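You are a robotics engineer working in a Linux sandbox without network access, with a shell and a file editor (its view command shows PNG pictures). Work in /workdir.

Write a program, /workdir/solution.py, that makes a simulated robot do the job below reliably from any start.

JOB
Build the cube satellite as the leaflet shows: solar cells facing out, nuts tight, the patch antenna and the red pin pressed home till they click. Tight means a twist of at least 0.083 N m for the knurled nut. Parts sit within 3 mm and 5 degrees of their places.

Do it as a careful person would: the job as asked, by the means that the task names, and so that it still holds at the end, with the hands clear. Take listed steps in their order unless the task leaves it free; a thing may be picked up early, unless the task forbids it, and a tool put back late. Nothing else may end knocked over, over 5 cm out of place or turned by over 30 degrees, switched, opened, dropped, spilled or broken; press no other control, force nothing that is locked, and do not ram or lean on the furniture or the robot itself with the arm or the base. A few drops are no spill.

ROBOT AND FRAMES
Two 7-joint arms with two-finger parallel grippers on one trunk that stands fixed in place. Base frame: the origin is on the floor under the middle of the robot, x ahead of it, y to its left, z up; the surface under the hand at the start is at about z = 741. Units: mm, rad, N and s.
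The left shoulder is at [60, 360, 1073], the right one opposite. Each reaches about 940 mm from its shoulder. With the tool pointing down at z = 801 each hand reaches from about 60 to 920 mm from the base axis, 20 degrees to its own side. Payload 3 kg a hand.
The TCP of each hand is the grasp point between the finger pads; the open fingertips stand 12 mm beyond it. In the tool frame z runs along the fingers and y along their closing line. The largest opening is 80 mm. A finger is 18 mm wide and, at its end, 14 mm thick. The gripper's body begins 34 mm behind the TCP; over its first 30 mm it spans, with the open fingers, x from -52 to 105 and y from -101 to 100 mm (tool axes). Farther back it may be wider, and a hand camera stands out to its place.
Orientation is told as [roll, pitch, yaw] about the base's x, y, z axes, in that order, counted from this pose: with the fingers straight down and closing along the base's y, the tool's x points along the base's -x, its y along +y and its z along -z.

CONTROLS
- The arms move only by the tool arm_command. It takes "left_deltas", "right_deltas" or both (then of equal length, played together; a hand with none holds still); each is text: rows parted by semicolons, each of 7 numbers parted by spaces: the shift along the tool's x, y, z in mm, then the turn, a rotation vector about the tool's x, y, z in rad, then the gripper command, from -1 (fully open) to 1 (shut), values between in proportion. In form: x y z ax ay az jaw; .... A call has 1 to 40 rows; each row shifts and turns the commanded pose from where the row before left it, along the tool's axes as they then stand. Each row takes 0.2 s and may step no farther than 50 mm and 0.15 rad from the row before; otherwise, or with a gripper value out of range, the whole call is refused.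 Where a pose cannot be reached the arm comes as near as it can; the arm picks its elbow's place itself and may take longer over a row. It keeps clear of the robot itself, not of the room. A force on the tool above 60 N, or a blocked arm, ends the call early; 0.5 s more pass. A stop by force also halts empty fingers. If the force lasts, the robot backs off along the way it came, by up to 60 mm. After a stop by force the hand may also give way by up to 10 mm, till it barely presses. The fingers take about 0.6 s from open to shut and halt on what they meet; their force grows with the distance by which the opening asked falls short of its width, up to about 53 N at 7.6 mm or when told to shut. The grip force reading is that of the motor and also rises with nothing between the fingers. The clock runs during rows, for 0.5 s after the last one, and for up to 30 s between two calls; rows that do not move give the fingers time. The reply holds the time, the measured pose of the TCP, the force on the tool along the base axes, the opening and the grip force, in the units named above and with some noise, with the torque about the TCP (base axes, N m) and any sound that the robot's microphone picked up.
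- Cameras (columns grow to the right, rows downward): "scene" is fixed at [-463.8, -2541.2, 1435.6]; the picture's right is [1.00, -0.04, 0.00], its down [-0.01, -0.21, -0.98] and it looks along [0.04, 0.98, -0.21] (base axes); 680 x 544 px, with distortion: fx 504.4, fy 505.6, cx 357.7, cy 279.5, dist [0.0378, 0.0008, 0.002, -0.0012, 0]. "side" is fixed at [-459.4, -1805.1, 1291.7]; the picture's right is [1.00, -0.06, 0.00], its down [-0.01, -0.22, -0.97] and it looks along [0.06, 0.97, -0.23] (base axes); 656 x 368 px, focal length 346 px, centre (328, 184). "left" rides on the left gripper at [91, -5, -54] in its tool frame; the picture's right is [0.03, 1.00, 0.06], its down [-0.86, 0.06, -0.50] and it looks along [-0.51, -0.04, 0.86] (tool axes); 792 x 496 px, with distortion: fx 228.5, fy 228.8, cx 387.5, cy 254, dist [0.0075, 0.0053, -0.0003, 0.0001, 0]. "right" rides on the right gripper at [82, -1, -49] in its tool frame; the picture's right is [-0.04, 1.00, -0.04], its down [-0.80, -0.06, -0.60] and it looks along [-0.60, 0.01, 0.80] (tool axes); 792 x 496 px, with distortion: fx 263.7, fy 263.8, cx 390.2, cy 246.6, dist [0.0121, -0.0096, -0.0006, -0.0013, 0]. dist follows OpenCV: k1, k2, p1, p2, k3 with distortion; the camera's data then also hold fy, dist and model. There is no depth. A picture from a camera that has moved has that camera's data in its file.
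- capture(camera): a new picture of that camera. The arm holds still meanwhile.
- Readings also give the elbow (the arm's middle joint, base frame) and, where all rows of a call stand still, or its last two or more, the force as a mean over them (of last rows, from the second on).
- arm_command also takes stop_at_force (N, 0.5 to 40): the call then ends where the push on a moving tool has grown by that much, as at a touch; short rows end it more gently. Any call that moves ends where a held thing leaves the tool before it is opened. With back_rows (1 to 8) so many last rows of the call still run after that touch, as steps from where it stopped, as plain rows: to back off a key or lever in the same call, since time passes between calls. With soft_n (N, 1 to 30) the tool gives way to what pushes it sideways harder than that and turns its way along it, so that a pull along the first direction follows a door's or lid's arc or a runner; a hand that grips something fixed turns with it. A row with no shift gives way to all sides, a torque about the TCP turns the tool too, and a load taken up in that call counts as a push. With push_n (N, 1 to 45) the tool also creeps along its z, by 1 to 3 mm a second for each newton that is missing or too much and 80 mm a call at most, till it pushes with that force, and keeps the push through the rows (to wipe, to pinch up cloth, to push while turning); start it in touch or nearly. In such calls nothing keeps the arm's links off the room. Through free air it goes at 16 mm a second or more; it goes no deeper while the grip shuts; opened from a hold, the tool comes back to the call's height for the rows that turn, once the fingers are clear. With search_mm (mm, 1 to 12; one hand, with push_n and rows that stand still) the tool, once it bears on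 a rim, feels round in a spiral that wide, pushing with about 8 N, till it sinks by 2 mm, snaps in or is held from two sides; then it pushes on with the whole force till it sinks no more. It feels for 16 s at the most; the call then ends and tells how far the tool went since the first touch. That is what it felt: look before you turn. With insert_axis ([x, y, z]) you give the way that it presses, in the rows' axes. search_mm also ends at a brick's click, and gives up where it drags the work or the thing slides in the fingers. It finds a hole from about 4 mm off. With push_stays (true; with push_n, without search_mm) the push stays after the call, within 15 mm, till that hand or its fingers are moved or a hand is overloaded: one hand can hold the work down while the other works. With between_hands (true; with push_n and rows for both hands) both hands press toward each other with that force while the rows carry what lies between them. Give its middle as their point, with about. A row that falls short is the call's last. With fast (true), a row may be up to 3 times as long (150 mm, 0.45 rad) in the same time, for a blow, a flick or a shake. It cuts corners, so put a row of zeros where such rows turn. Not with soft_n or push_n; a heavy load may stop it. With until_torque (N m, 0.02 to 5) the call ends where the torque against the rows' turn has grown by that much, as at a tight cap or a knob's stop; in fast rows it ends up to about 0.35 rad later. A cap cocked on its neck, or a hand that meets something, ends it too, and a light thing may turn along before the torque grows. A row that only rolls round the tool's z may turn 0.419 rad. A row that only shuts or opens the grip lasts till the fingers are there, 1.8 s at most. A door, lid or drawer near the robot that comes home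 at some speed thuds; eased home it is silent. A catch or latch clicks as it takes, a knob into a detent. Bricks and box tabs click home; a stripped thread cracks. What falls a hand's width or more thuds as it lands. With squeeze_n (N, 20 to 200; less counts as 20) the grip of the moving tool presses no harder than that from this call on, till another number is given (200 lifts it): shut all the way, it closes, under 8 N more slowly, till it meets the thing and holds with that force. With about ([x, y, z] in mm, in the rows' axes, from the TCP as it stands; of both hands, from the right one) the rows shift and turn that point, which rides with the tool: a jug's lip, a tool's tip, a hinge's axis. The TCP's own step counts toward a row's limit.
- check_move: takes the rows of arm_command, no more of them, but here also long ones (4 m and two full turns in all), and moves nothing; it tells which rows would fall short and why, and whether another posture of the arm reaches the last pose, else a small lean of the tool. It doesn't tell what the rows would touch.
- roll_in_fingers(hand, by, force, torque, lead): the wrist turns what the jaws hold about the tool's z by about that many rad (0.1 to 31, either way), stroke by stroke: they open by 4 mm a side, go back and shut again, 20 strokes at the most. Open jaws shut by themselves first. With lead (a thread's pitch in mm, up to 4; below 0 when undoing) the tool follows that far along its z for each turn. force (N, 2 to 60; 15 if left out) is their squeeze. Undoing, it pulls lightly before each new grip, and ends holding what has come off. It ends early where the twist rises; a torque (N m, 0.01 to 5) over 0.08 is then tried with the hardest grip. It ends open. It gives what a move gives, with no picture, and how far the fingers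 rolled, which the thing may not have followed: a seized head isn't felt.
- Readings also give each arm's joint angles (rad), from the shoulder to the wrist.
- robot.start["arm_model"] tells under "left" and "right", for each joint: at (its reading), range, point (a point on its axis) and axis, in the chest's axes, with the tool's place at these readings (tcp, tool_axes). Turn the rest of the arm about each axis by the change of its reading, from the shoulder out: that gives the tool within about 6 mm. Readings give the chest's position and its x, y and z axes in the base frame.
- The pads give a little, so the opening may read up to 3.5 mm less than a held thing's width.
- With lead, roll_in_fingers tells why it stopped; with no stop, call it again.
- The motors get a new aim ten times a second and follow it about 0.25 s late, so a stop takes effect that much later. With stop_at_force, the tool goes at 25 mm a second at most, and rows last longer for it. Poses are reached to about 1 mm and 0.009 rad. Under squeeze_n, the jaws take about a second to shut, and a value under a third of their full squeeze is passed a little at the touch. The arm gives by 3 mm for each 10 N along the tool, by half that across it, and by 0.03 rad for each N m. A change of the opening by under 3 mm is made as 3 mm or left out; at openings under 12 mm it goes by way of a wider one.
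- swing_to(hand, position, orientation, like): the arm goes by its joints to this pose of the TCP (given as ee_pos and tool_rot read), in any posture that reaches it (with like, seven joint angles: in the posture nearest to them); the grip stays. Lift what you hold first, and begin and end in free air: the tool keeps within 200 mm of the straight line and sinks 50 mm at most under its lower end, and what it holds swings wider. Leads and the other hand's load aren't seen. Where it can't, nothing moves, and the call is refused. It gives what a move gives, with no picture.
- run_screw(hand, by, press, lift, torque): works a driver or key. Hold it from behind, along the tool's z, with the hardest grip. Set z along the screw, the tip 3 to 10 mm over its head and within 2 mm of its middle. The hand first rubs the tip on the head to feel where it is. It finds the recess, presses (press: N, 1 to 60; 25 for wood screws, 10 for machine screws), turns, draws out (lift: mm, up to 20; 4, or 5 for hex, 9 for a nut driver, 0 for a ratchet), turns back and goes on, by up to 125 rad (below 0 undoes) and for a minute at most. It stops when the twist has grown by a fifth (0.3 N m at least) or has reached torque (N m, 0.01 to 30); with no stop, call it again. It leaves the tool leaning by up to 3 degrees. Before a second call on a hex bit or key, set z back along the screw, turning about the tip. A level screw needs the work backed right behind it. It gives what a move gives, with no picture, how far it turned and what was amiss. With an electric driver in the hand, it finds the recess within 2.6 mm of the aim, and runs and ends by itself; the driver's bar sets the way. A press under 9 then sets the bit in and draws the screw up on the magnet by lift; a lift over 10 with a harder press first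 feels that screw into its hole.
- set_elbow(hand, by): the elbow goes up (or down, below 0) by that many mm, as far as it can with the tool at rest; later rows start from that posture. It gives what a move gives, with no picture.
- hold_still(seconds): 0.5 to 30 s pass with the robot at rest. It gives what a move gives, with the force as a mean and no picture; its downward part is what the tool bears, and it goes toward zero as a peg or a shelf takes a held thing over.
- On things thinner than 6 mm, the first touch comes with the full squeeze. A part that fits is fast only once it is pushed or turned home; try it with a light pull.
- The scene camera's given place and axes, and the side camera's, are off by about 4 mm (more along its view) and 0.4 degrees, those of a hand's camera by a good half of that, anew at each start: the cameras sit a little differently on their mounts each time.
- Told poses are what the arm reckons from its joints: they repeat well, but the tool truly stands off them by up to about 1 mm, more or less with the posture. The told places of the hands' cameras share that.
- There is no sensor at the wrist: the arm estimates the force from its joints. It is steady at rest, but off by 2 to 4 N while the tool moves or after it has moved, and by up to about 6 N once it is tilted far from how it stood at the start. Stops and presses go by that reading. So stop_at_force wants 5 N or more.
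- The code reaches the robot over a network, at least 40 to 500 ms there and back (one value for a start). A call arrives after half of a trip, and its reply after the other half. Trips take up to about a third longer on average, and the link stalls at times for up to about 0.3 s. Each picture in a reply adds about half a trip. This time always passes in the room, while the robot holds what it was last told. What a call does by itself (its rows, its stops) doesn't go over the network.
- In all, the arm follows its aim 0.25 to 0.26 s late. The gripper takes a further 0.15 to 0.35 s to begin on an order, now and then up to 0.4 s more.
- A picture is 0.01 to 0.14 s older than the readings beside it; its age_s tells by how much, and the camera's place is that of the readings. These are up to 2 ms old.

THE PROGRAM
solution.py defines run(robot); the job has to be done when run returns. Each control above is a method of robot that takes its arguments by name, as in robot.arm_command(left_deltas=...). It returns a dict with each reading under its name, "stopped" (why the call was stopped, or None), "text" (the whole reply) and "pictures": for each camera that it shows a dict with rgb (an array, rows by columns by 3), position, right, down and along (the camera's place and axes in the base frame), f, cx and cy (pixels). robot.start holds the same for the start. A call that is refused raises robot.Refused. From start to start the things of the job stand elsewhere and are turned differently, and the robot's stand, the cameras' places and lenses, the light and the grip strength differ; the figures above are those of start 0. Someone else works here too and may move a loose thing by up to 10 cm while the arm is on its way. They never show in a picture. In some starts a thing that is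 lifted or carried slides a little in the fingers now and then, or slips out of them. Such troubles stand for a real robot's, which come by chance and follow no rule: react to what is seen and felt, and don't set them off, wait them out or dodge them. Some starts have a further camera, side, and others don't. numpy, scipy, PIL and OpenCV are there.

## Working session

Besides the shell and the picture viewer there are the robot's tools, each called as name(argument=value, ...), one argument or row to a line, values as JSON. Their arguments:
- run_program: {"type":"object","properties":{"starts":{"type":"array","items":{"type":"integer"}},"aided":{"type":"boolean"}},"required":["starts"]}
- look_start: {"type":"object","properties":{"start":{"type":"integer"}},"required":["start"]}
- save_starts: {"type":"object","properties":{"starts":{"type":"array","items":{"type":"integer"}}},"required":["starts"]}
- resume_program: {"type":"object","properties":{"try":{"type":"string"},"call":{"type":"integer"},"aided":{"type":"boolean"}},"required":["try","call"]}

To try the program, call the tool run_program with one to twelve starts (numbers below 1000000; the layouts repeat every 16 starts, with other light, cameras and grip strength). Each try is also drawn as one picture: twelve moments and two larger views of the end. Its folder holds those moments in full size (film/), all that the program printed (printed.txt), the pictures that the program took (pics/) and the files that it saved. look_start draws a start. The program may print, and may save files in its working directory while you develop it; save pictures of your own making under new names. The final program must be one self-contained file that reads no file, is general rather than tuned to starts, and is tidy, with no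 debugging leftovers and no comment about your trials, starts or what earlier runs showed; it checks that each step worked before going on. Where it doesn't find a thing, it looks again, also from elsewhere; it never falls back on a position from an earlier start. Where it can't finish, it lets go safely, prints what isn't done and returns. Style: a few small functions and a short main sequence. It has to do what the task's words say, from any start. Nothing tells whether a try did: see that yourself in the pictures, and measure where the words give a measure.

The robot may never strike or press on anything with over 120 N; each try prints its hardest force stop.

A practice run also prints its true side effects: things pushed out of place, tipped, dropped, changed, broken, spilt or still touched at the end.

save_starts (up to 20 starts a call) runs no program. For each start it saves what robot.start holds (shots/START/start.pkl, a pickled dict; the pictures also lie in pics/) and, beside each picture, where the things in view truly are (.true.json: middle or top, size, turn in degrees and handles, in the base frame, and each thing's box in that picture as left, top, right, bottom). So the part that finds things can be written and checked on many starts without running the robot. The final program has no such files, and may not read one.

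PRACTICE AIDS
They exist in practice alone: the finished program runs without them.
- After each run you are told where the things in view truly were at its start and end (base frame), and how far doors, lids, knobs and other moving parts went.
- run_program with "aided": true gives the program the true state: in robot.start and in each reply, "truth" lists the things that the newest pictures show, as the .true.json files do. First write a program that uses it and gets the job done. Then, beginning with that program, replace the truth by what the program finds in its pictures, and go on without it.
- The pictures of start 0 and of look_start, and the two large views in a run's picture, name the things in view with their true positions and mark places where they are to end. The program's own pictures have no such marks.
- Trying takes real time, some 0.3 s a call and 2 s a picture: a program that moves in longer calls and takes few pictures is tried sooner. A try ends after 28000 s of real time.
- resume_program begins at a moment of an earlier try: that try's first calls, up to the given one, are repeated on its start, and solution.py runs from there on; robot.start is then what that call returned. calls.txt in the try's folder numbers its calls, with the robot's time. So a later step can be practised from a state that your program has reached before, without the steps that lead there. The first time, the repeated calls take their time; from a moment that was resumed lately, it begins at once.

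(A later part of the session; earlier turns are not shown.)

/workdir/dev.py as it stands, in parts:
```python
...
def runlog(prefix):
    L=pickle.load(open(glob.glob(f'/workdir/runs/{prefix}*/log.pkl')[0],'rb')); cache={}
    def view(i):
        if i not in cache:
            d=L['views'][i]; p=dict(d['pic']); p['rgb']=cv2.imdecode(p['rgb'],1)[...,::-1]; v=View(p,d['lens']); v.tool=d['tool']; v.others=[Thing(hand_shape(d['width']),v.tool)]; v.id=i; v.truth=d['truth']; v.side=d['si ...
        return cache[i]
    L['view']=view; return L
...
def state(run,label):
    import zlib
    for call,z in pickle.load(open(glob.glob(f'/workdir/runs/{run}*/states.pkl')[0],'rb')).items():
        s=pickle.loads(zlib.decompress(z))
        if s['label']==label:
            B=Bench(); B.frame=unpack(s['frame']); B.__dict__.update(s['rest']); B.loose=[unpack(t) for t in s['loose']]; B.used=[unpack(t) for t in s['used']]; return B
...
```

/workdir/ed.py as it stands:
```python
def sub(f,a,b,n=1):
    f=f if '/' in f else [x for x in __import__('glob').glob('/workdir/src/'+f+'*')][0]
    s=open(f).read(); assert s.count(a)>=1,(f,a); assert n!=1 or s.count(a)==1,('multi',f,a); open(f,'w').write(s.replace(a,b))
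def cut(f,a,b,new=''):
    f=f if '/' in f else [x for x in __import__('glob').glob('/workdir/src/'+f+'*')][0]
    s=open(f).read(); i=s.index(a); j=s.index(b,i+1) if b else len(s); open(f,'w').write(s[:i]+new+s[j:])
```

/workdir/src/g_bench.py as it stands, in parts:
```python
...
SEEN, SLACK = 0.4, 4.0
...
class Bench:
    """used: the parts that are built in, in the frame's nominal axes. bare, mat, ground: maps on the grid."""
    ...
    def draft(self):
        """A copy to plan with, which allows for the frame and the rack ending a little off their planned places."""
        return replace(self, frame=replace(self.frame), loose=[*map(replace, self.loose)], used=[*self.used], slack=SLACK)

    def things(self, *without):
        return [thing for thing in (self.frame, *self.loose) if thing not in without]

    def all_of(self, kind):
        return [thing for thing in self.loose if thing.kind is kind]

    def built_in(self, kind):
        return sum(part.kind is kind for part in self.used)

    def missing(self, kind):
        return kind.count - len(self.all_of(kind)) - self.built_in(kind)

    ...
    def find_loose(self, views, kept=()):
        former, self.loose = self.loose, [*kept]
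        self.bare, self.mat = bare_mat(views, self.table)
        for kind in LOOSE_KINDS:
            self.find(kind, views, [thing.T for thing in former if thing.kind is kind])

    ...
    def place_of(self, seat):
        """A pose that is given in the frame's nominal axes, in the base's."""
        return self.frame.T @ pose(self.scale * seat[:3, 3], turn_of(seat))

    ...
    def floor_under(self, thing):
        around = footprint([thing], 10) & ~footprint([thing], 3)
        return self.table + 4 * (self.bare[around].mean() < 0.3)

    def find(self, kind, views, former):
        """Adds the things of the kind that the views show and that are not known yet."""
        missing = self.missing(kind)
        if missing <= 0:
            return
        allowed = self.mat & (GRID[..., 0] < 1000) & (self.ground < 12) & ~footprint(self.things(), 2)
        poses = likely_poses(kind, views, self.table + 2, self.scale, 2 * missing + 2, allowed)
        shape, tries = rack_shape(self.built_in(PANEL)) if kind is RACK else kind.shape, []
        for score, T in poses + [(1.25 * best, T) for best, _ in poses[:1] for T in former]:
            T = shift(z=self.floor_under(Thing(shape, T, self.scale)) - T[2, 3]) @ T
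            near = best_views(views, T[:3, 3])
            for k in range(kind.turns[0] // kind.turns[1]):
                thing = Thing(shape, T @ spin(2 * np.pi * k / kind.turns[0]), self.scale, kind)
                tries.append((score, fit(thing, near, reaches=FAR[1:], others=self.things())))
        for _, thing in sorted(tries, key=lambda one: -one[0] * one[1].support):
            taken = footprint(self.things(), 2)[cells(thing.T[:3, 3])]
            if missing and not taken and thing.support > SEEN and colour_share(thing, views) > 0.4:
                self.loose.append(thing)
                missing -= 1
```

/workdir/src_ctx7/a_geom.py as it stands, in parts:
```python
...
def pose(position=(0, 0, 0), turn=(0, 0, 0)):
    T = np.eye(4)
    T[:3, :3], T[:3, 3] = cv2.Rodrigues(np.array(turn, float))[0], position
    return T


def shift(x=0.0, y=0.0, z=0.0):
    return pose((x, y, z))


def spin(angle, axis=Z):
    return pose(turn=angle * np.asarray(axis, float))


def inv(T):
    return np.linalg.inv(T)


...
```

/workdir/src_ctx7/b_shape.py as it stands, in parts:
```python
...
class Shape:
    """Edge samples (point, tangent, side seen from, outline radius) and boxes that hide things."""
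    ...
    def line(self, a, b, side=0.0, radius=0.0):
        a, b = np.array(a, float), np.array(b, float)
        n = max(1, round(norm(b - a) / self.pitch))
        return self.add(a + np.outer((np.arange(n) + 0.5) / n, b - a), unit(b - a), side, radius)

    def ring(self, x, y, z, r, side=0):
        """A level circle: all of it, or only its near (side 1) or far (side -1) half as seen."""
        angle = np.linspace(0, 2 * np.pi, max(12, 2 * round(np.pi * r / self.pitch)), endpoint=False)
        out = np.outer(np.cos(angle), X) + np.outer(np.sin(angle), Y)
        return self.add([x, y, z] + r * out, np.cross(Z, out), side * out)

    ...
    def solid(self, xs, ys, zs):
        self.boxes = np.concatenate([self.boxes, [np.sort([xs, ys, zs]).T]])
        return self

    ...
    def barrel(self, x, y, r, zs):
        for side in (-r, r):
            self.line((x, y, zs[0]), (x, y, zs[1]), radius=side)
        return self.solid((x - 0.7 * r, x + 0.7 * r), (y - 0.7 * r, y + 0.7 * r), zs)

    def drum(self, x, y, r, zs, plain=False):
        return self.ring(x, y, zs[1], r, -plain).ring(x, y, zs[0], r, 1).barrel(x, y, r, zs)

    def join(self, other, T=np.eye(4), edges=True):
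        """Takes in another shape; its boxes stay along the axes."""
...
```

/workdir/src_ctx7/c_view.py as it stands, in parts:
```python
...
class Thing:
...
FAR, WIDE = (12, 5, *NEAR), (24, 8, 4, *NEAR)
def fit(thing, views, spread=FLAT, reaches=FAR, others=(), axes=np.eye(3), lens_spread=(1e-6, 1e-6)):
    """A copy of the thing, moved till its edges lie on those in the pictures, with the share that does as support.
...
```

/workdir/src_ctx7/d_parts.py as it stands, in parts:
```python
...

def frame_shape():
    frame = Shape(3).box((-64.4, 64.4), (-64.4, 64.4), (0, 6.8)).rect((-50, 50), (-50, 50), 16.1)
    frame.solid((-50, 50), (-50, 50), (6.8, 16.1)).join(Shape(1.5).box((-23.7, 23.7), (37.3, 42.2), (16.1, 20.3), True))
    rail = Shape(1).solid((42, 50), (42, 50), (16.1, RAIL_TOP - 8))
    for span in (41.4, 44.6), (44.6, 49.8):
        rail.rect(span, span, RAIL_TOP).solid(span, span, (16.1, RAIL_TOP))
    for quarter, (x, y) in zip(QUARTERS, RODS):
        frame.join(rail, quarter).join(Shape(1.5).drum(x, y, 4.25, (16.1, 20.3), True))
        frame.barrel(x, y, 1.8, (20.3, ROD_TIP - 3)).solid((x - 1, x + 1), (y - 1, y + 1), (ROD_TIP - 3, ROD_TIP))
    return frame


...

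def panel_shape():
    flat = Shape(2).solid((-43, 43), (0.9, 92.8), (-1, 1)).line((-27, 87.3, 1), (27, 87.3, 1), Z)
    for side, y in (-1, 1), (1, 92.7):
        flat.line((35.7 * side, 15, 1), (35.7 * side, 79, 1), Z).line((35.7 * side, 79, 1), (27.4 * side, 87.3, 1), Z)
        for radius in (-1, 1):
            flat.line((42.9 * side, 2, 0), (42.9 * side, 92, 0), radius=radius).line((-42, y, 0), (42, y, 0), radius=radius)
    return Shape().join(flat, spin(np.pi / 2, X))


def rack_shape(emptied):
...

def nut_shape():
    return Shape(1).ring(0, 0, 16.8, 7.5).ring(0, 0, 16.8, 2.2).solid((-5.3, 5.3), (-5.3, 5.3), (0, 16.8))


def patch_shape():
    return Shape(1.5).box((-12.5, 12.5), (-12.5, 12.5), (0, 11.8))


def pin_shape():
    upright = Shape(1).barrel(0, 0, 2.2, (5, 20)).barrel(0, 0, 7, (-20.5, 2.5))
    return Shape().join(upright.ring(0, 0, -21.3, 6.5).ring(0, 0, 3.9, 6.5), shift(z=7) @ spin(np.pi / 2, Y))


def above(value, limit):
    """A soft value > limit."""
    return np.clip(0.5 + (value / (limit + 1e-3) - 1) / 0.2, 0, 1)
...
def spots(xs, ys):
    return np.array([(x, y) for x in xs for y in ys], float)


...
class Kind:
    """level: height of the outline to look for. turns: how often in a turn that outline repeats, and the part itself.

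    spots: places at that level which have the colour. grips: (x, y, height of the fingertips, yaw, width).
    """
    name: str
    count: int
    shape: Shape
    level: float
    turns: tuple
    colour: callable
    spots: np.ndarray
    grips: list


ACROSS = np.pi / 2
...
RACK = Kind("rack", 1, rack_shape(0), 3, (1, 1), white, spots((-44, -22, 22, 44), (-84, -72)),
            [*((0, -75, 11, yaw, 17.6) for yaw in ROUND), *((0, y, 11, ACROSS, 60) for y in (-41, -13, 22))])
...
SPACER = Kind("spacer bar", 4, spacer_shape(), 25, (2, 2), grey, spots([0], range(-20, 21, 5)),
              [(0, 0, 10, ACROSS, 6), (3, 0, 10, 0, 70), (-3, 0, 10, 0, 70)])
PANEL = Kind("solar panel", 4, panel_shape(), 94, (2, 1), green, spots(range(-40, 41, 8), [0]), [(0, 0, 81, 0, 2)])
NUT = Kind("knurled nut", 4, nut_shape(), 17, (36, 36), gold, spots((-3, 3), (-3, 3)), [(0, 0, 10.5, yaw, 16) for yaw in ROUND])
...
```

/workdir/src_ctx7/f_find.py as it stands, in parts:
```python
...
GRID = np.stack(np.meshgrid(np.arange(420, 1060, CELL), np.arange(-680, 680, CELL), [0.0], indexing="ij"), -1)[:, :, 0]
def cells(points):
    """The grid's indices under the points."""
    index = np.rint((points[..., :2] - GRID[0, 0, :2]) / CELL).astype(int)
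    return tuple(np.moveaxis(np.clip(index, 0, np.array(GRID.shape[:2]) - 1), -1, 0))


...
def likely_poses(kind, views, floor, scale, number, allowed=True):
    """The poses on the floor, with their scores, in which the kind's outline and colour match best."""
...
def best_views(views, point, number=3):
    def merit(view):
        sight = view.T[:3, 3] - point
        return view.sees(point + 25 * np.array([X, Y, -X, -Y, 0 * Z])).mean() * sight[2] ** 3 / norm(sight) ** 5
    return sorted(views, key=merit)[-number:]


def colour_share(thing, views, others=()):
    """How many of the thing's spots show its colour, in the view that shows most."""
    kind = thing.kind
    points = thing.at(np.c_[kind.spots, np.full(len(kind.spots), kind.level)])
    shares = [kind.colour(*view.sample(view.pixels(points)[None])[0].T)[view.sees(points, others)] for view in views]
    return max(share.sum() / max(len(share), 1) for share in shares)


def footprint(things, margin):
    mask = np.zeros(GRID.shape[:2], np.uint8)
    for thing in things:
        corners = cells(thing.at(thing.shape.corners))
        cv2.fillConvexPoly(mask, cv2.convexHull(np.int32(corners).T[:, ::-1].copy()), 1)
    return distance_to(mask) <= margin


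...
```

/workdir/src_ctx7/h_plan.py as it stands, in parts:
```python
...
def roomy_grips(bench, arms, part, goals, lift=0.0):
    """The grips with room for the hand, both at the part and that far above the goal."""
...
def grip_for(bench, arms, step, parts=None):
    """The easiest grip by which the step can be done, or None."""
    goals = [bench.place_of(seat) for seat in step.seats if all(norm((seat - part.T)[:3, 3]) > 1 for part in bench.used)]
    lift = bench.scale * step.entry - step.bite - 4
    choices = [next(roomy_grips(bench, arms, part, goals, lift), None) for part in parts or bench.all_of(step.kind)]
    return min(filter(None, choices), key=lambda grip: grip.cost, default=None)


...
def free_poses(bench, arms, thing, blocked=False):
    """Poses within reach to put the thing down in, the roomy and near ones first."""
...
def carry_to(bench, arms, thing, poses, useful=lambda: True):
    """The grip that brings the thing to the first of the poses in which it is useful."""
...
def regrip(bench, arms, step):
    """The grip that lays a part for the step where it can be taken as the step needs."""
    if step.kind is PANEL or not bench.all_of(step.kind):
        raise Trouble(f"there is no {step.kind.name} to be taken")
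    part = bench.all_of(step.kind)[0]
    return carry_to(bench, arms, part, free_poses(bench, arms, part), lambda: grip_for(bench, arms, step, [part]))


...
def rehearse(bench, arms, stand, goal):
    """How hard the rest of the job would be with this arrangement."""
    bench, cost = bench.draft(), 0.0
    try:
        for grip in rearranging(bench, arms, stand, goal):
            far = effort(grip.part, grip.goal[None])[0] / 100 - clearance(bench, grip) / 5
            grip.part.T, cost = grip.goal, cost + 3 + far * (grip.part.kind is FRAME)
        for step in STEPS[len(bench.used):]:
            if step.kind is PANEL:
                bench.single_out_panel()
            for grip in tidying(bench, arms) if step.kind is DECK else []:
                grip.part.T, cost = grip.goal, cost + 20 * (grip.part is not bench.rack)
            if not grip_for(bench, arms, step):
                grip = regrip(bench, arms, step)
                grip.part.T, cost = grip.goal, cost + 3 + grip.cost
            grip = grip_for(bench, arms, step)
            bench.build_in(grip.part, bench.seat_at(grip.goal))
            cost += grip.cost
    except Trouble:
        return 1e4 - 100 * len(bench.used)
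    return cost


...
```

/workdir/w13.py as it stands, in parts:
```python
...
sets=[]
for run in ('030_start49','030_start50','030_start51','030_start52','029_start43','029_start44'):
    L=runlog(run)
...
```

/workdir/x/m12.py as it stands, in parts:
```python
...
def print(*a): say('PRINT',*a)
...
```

View /workdir/v/t.png

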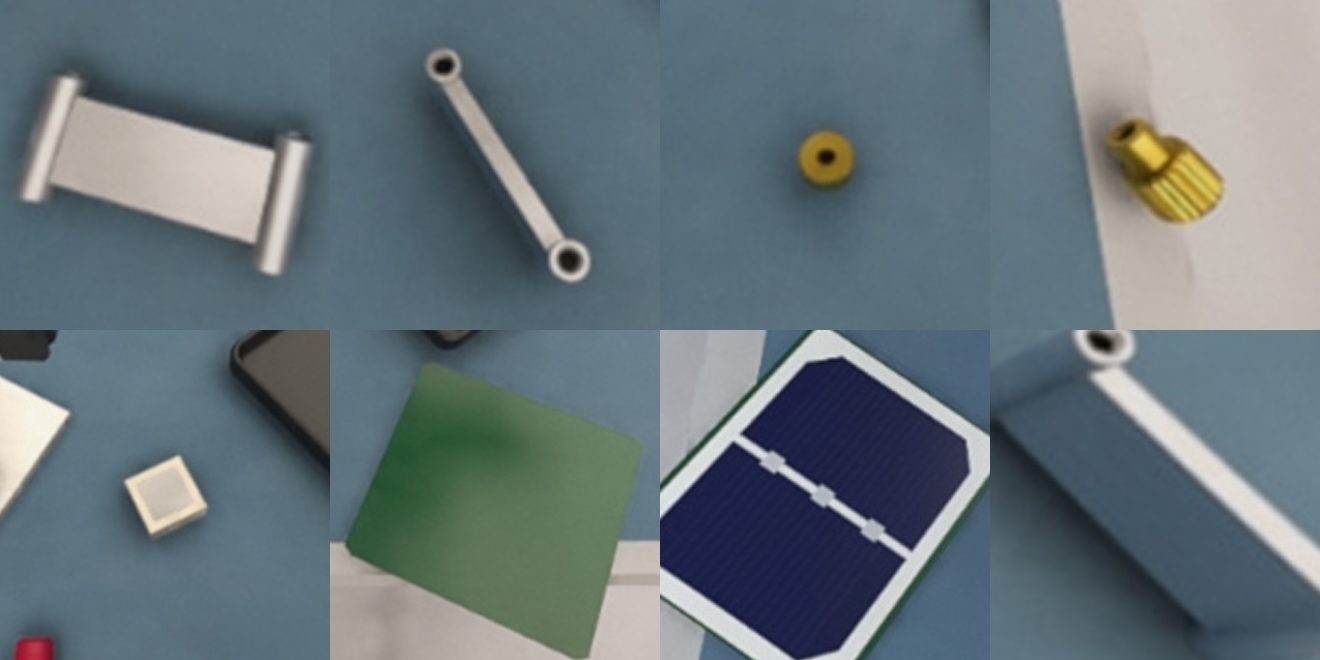

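```bash
cd /workdir && export OMP_NUM_THREADS=1 && python3 - <<'EOF'
from ed import *
cut('d_','def nut_shape','def patch_shape','''def nut_shape():
    shank = Shape(2).ring(0, 0, 0, 4.8, 1).barrel(0, 0, 4.8, (0, 7.3))
    return Shape(1).ring(0, 0, 16.8, 7.5).ring(0, 0, 16.8, 2.2).solid((-6, 6), (-6, 6), (7.3, 16.8)).join(shank)


def upturned_nut_shape():
    return Shape(1).drum(0, 0, 7.6, (0, 9.5)).ring(0, 0, 16.8, 4.8).ring(0, 0, 16.8, 2.4).barrel(0, 0, 4.8, (9.5, 16.8))


def lying_nut_shape():
    upright = Shape(1).barrel(0, 0, 4.8, (0, 7.3)).barrel(0, 0, 7.7, (7.3, 16.8)).ring(0, 0, 0, 4.8).ring(0, 0, 16.8, 7.5)
    return Shape().join(upright, on_side(7.7, 12))


''')
sub('d_','def panel_shape','''def lying_spacer_shape():
    upright = Shape(1.5).solid((-3, 3), (-26, 26), (4, 23.6))
    for y, z in (-30, 4), (30, 23.6):
        upright.barrel(0, y, 4.9, (0, 27.6)).ring(0, y, 0, 4.9).ring(0, y, 27.6, 4.9).line((-3, -25, z), (-3, 25, z))
    return Shape().join(upright, on_side(5, 13.8))


def panel_shape''')
sub('d_','shift(z=7) @ spin(np.pi / 2, Y))','on_side(7))')
sub('d_','def frame_shape','''def on_side(height, middle=0.0):
    """Tips an upright part over, so that its axis lies along x at that height."""
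    return shift(z=height) @ spin(np.pi / 2, Y) @ shift(z=-middle)


def frame_shape''')
sub('d_','''yaw, width).
    """''','''yaw, width).
    fall: for a part that has fallen over, its usual axes in those in which it lies.
    """''')
sub('d_','''    grips: list
''','''    grips: list
    fall: np.ndarray = field(default_factory=pose)
''')
open('src/d_parts.py','a').write('''UPTURNED_NUT = Kind(NUT.name, 4, upturned_nut_shape(), 13, (36, 36), gold, spots((-4, 4), (-4, 4)),
                    [(0, 0, 1.5, 0, 16), (0, 0, 1.5, ACROSS, 16)], pose(16.8 * Z, np.pi * Y))
FALLEN = [UPTURNED_NUT,
          Kind(NUT.name, 4, lying_nut_shape(), 8, (1, 1), gold, spots((-8, -3, 2), (-2, 2)), [(6, 0, 1.5, 0, 16)], on_side(7.7, 12)),
          Kind(SPACER.name, 4, lying_spacer_shape(), 7, (2, 2), grey, spots((-5, 5), (-18, 0, 18)), [(10, 0, 1, 0, 70)],
               on_side(5, 13.8))]
''')
sub('g_','if thing.kind is kind]\n\n','if thing.kind.name == kind.name]\n\n')
sub('g_','sum(part.kind is kind for','sum(part.kind.name == kind.name for')
sub('g_','self.find(kind, views, [thing.T for thing in former if thing.kind is kind])','self.find(kind, views, former)')
cut('g_','    def find(self',None,'''    def sightings(self, kind, views, former):
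        """Things of the kind, each with its merit, where the views suggest one or one lay before."""
        allowed = self.mat & (GRID[..., 0] < 1000) & (self.ground < 12) & ~footprint(self.things(), 2)
        poses = likely_poses(kind, views, self.table + 2, self.scale, 2 * self.missing(kind) + 2, allowed)
        poses += [(1.25 * best, thing.T) for best, _ in poses[:1] for thing in former if thing.kind is kind]
        shape = rack_shape(self.built_in(PANEL)) if kind is RACK else kind.shape
        for score, T in poses:
            T = shift(z=self.floor_under(Thing(shape, T, self.scale)) - T[2, 3]) @ T
            for k in range(kind.turns[0] // kind.turns[1]):
                thing = Thing(shape, T @ spin(2 * np.pi * k / kind.turns[0]), self.scale, kind)
                thing = fit(thing, best_views(views, T[:3, 3]), reaches=FAR[1:], others=self.things())
                yield score * (thing.support - 0.15 * (kind in FALLEN)), thing

    def find(self, kind, views, former):
        """Adds the things of the kind, standing or fallen, that the views show and that are not known yet."""
        kinds = [one for one in (kind, *FALLEN) if one.name == kind.name and self.missing(kind)]
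        for _, thing in sorted((seen for one in kinds for seen in self.sightings(one, views, former)), key=lambda seen: -seen[0]):
            taken = footprint(self.things(), 2)[cells(thing.T[:3, 3])]
            if self.missing(kind) and not taken and thing.support > SEEN and colour_share(thing, views) > 0.4:
                self.loose.append(thing)
''')
sub('h_','''    choices = [next(roomy_grips(bench, arms, part, goals, lift), None) for part in parts or bench.all_of(step.kind)]''',
'''    choices = [next(roomy_grips(bench, arms, part, [bench.place_of(seat @ inv(part.kind.fall)) for seat in seats], lift), None)
               for part in parts or bench.all_of(step.kind)]''')
sub('h_','goals = [bench.place_of(seat) for seat in step.seats if','seats = [seat for seat in step.seats if')
sub('h_','''    return carry_to(bench, arms, part, free_poses(bench, arms, part), lambda: grip_for''','''    if part.kind is UPTURNED_NUT:
        return carry_to(bench, arms, part, free_poses(bench, arms, part) @ on_side(17, 5))
    return carry_to(bench, arms, part, free_poses(bench, arms, part), lambda: grip_for''')
sub('h_','''    bench, cost = bench.draft(), 0.0
''','''    bench, cost = bench.draft(), 0.0
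    for nut in bench.all_of(NUT):
        nut.kind = NUT
''')
EOF
cat > t14.py <<'EOF'
from dev import *
_s=Bench.sightings
def show(self,kind,views,former):
    r=sorted(_s(self,kind,views,former),key=lambda x:-x[0])
    if kind.name[:3] in('knu','spa'): print('  ',kind.name[:3],FALLEN.index(kind) if kind in FALLEN else '-',' '.join('%.0f/%.0f(%.0f,%.0f)'%(1000*m,100*t.support,*t.T[:2,3]) for m,t in r[:5]))
    return r
Bench.sightings=show
for run,label,vs in (('033','dropped',range(-4,0)),('029_start43','step13',range(63,67)),('029_start43','step14',range(70,74)),('030_start50','survey',range(6))):
    B=state(run,label); L=runlog(run); V=[L['view'](i) for i in vs]; B.loose=[]; print(run)
    B.find_loose(V); print([(t.kind.name[:3],t.kind in FALLEN and FALLEN.index(t.kind),*t.T[:2,3].round().astype(int).tolist()) for t in B.loose if t.kind.name[:3] in('knu','spa')])
EOF
python3 t14.py
```

```text
033
   knu - 273/79(722,-247) 271/84(597,-26) 61/43(696,-566)
   knu 0 109/47(596,-25) 70/45(724,-248)
   knu 1 70/45(597,-27) 57/39(596,-21) 53/43(720,-246) 33/46(699,-565) 31/31(727,-242)
   spa - 246/84(607,-191) 245/80(832,-267) 195/74(831,-268) 187/66(861,-296) 173/70(861,-296)
   spa 2 120/61(675,-450) 23/33(870,-308) 11/23(740,-384) 10/23(831,-269) 10/23(873,-289)
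[('knu', False, 722, -247), ('knu', False, 597, -26), ('knu', False, 696, -566), ('spa', False, 607, -191), ('spa', False, 832, -267), ('spa', False, 861, -296), ('spa', 2, 675, -450)]
029_start43
   knu - 323/87(783,-303) 69/38(689,-55)
   knu 0 83/44(786,-303) 72/54(690,-55) -15/4(755,63)
   knu 1 37/37(688,-57) 37/34(786,-302) 19/24(778,-302) -8/8(745,67) -14/4(756,57)
[('knu', False, 783, -303), ('knu', 0, 690, -55)]
029_start43
   knu - 73/39(689,-54) 13/10(754,63)
   knu 0 95/66(689,-55) -12/6(756,60)
   knu 1 54/45(689,-57) 38/37(690,-53) 0/15(757,64) -2/13(757,54)
[('knu', 0, 689, -55)]
030_start50
   knu - 338/87(712,-316) 326/87(736,-339) 308/83(734,-378) 278/85(749,-240)
   knu 0 121/53(737,-380) 117/53(715,-316) 114/53(739,-340) 92/52(752,-239)
   knu 1 69/49(738,-380) 50/66(775,452) 48/39(740,-344) 48/39(739,-338) 42/38(717,-318)
   spa - 228/74(815,-339) 221/71(810,-305) 201/67(809,-276) 198/69(800,-401) 145/59(799,-401)
   spa 2 25/35(834,465) 22/31(829,-293) 20/30(821,-321) 18/30(828,462) 17/29(842,-406)
[('knu', False, 712, -316), ('knu', False, 736, -339), ('knu', False, 734, -378), ('knu', False, 749, -240), ('spa', False, 815, -339), ('spa', False, 810, -305), ('spa', False, 809, -276), ('spa', False, 800, -401)]
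```

```bash
cd /workdir && ls && wc -l src/*
```

```text
benches.pkl
big.py
bundle.py
cal0.pkl
cal0b.pkl
cal0l.pkl
cals.pkl
cals2.pkl
cs.sh
d1.py
dev.py
e1.py
ed.py
lg.sh
lib0.py
mk.py
o1.txt
o2.txt
ov.py
pics
runs
sec.sh
shots
sm.sh
solution.py
src
src_ctx3
src_ctx4
src_ctx5
src_ctx6
src_ctx7
start0
t1.py
t10.py
t11.py
t12.py
t13.py
t14.py
t2.py
t3.py
t4.py
t5.py
t6.py
t7.py
t8.py
t9.py
tr.sh
truth_all.txt
u1.py
u2.py
u3.py
u4.py
u5.py
u6.py
v
vis0.py
w1.py
w10.py
w11.py
w12.py
w13.py
w14.py
w2.py
w3.py
w4.py
w5.py
w6.py
w7.py
w8.py
w9.py
x
   74 src/a_geom.py
  100 src/b_shape.py
  168 src/c_view.py
  202 src/d_parts.py
  160 src/e_arm.py
  103 src/f_find.py
  143 src/g_bench.py
  290 src/h_plan.py
  380 src/i_job.py
 1620 total
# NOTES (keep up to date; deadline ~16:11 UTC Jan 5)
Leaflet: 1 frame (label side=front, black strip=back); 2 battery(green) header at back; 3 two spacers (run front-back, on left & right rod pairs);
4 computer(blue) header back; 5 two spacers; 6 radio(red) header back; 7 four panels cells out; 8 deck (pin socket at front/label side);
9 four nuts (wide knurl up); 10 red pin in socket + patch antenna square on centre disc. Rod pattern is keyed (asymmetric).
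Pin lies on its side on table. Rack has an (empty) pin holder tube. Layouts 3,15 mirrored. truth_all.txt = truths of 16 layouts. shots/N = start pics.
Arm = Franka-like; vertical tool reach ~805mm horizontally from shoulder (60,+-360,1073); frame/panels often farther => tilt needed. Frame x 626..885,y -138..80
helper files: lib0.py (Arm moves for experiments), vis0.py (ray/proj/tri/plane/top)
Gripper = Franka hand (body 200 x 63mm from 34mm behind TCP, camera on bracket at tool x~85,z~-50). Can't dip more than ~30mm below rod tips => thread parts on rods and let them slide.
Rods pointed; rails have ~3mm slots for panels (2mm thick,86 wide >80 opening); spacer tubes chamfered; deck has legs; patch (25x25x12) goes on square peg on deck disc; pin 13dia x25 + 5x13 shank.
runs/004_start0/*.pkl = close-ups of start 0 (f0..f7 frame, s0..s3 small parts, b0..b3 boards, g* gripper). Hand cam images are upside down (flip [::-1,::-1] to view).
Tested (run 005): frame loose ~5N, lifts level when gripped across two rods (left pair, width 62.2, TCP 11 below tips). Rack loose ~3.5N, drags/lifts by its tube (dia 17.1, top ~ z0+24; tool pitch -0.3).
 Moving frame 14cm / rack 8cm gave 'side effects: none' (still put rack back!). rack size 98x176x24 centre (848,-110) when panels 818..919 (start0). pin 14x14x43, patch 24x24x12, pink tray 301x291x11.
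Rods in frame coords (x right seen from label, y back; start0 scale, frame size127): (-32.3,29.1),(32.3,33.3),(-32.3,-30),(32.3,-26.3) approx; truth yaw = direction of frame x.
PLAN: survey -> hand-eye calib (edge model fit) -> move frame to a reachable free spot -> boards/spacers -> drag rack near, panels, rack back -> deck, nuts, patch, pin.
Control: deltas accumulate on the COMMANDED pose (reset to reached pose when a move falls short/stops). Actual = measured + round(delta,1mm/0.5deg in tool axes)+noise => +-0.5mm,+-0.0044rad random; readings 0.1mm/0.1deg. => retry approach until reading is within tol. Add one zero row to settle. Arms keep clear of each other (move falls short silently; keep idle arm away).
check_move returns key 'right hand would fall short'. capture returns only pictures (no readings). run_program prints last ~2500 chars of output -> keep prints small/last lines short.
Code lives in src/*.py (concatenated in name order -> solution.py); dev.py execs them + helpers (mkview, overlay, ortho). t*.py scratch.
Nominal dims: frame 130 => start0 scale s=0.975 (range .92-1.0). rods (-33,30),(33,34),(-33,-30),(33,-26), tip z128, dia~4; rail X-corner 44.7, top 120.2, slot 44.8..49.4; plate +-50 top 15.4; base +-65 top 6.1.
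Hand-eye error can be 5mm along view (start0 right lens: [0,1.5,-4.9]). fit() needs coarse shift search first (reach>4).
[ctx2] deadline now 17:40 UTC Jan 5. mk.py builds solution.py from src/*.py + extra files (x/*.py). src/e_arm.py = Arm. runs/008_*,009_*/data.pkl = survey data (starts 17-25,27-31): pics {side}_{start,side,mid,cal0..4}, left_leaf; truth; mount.
run_program output costs ~1.2k tokens per start. ~48 s per start for 15 pictures.
```

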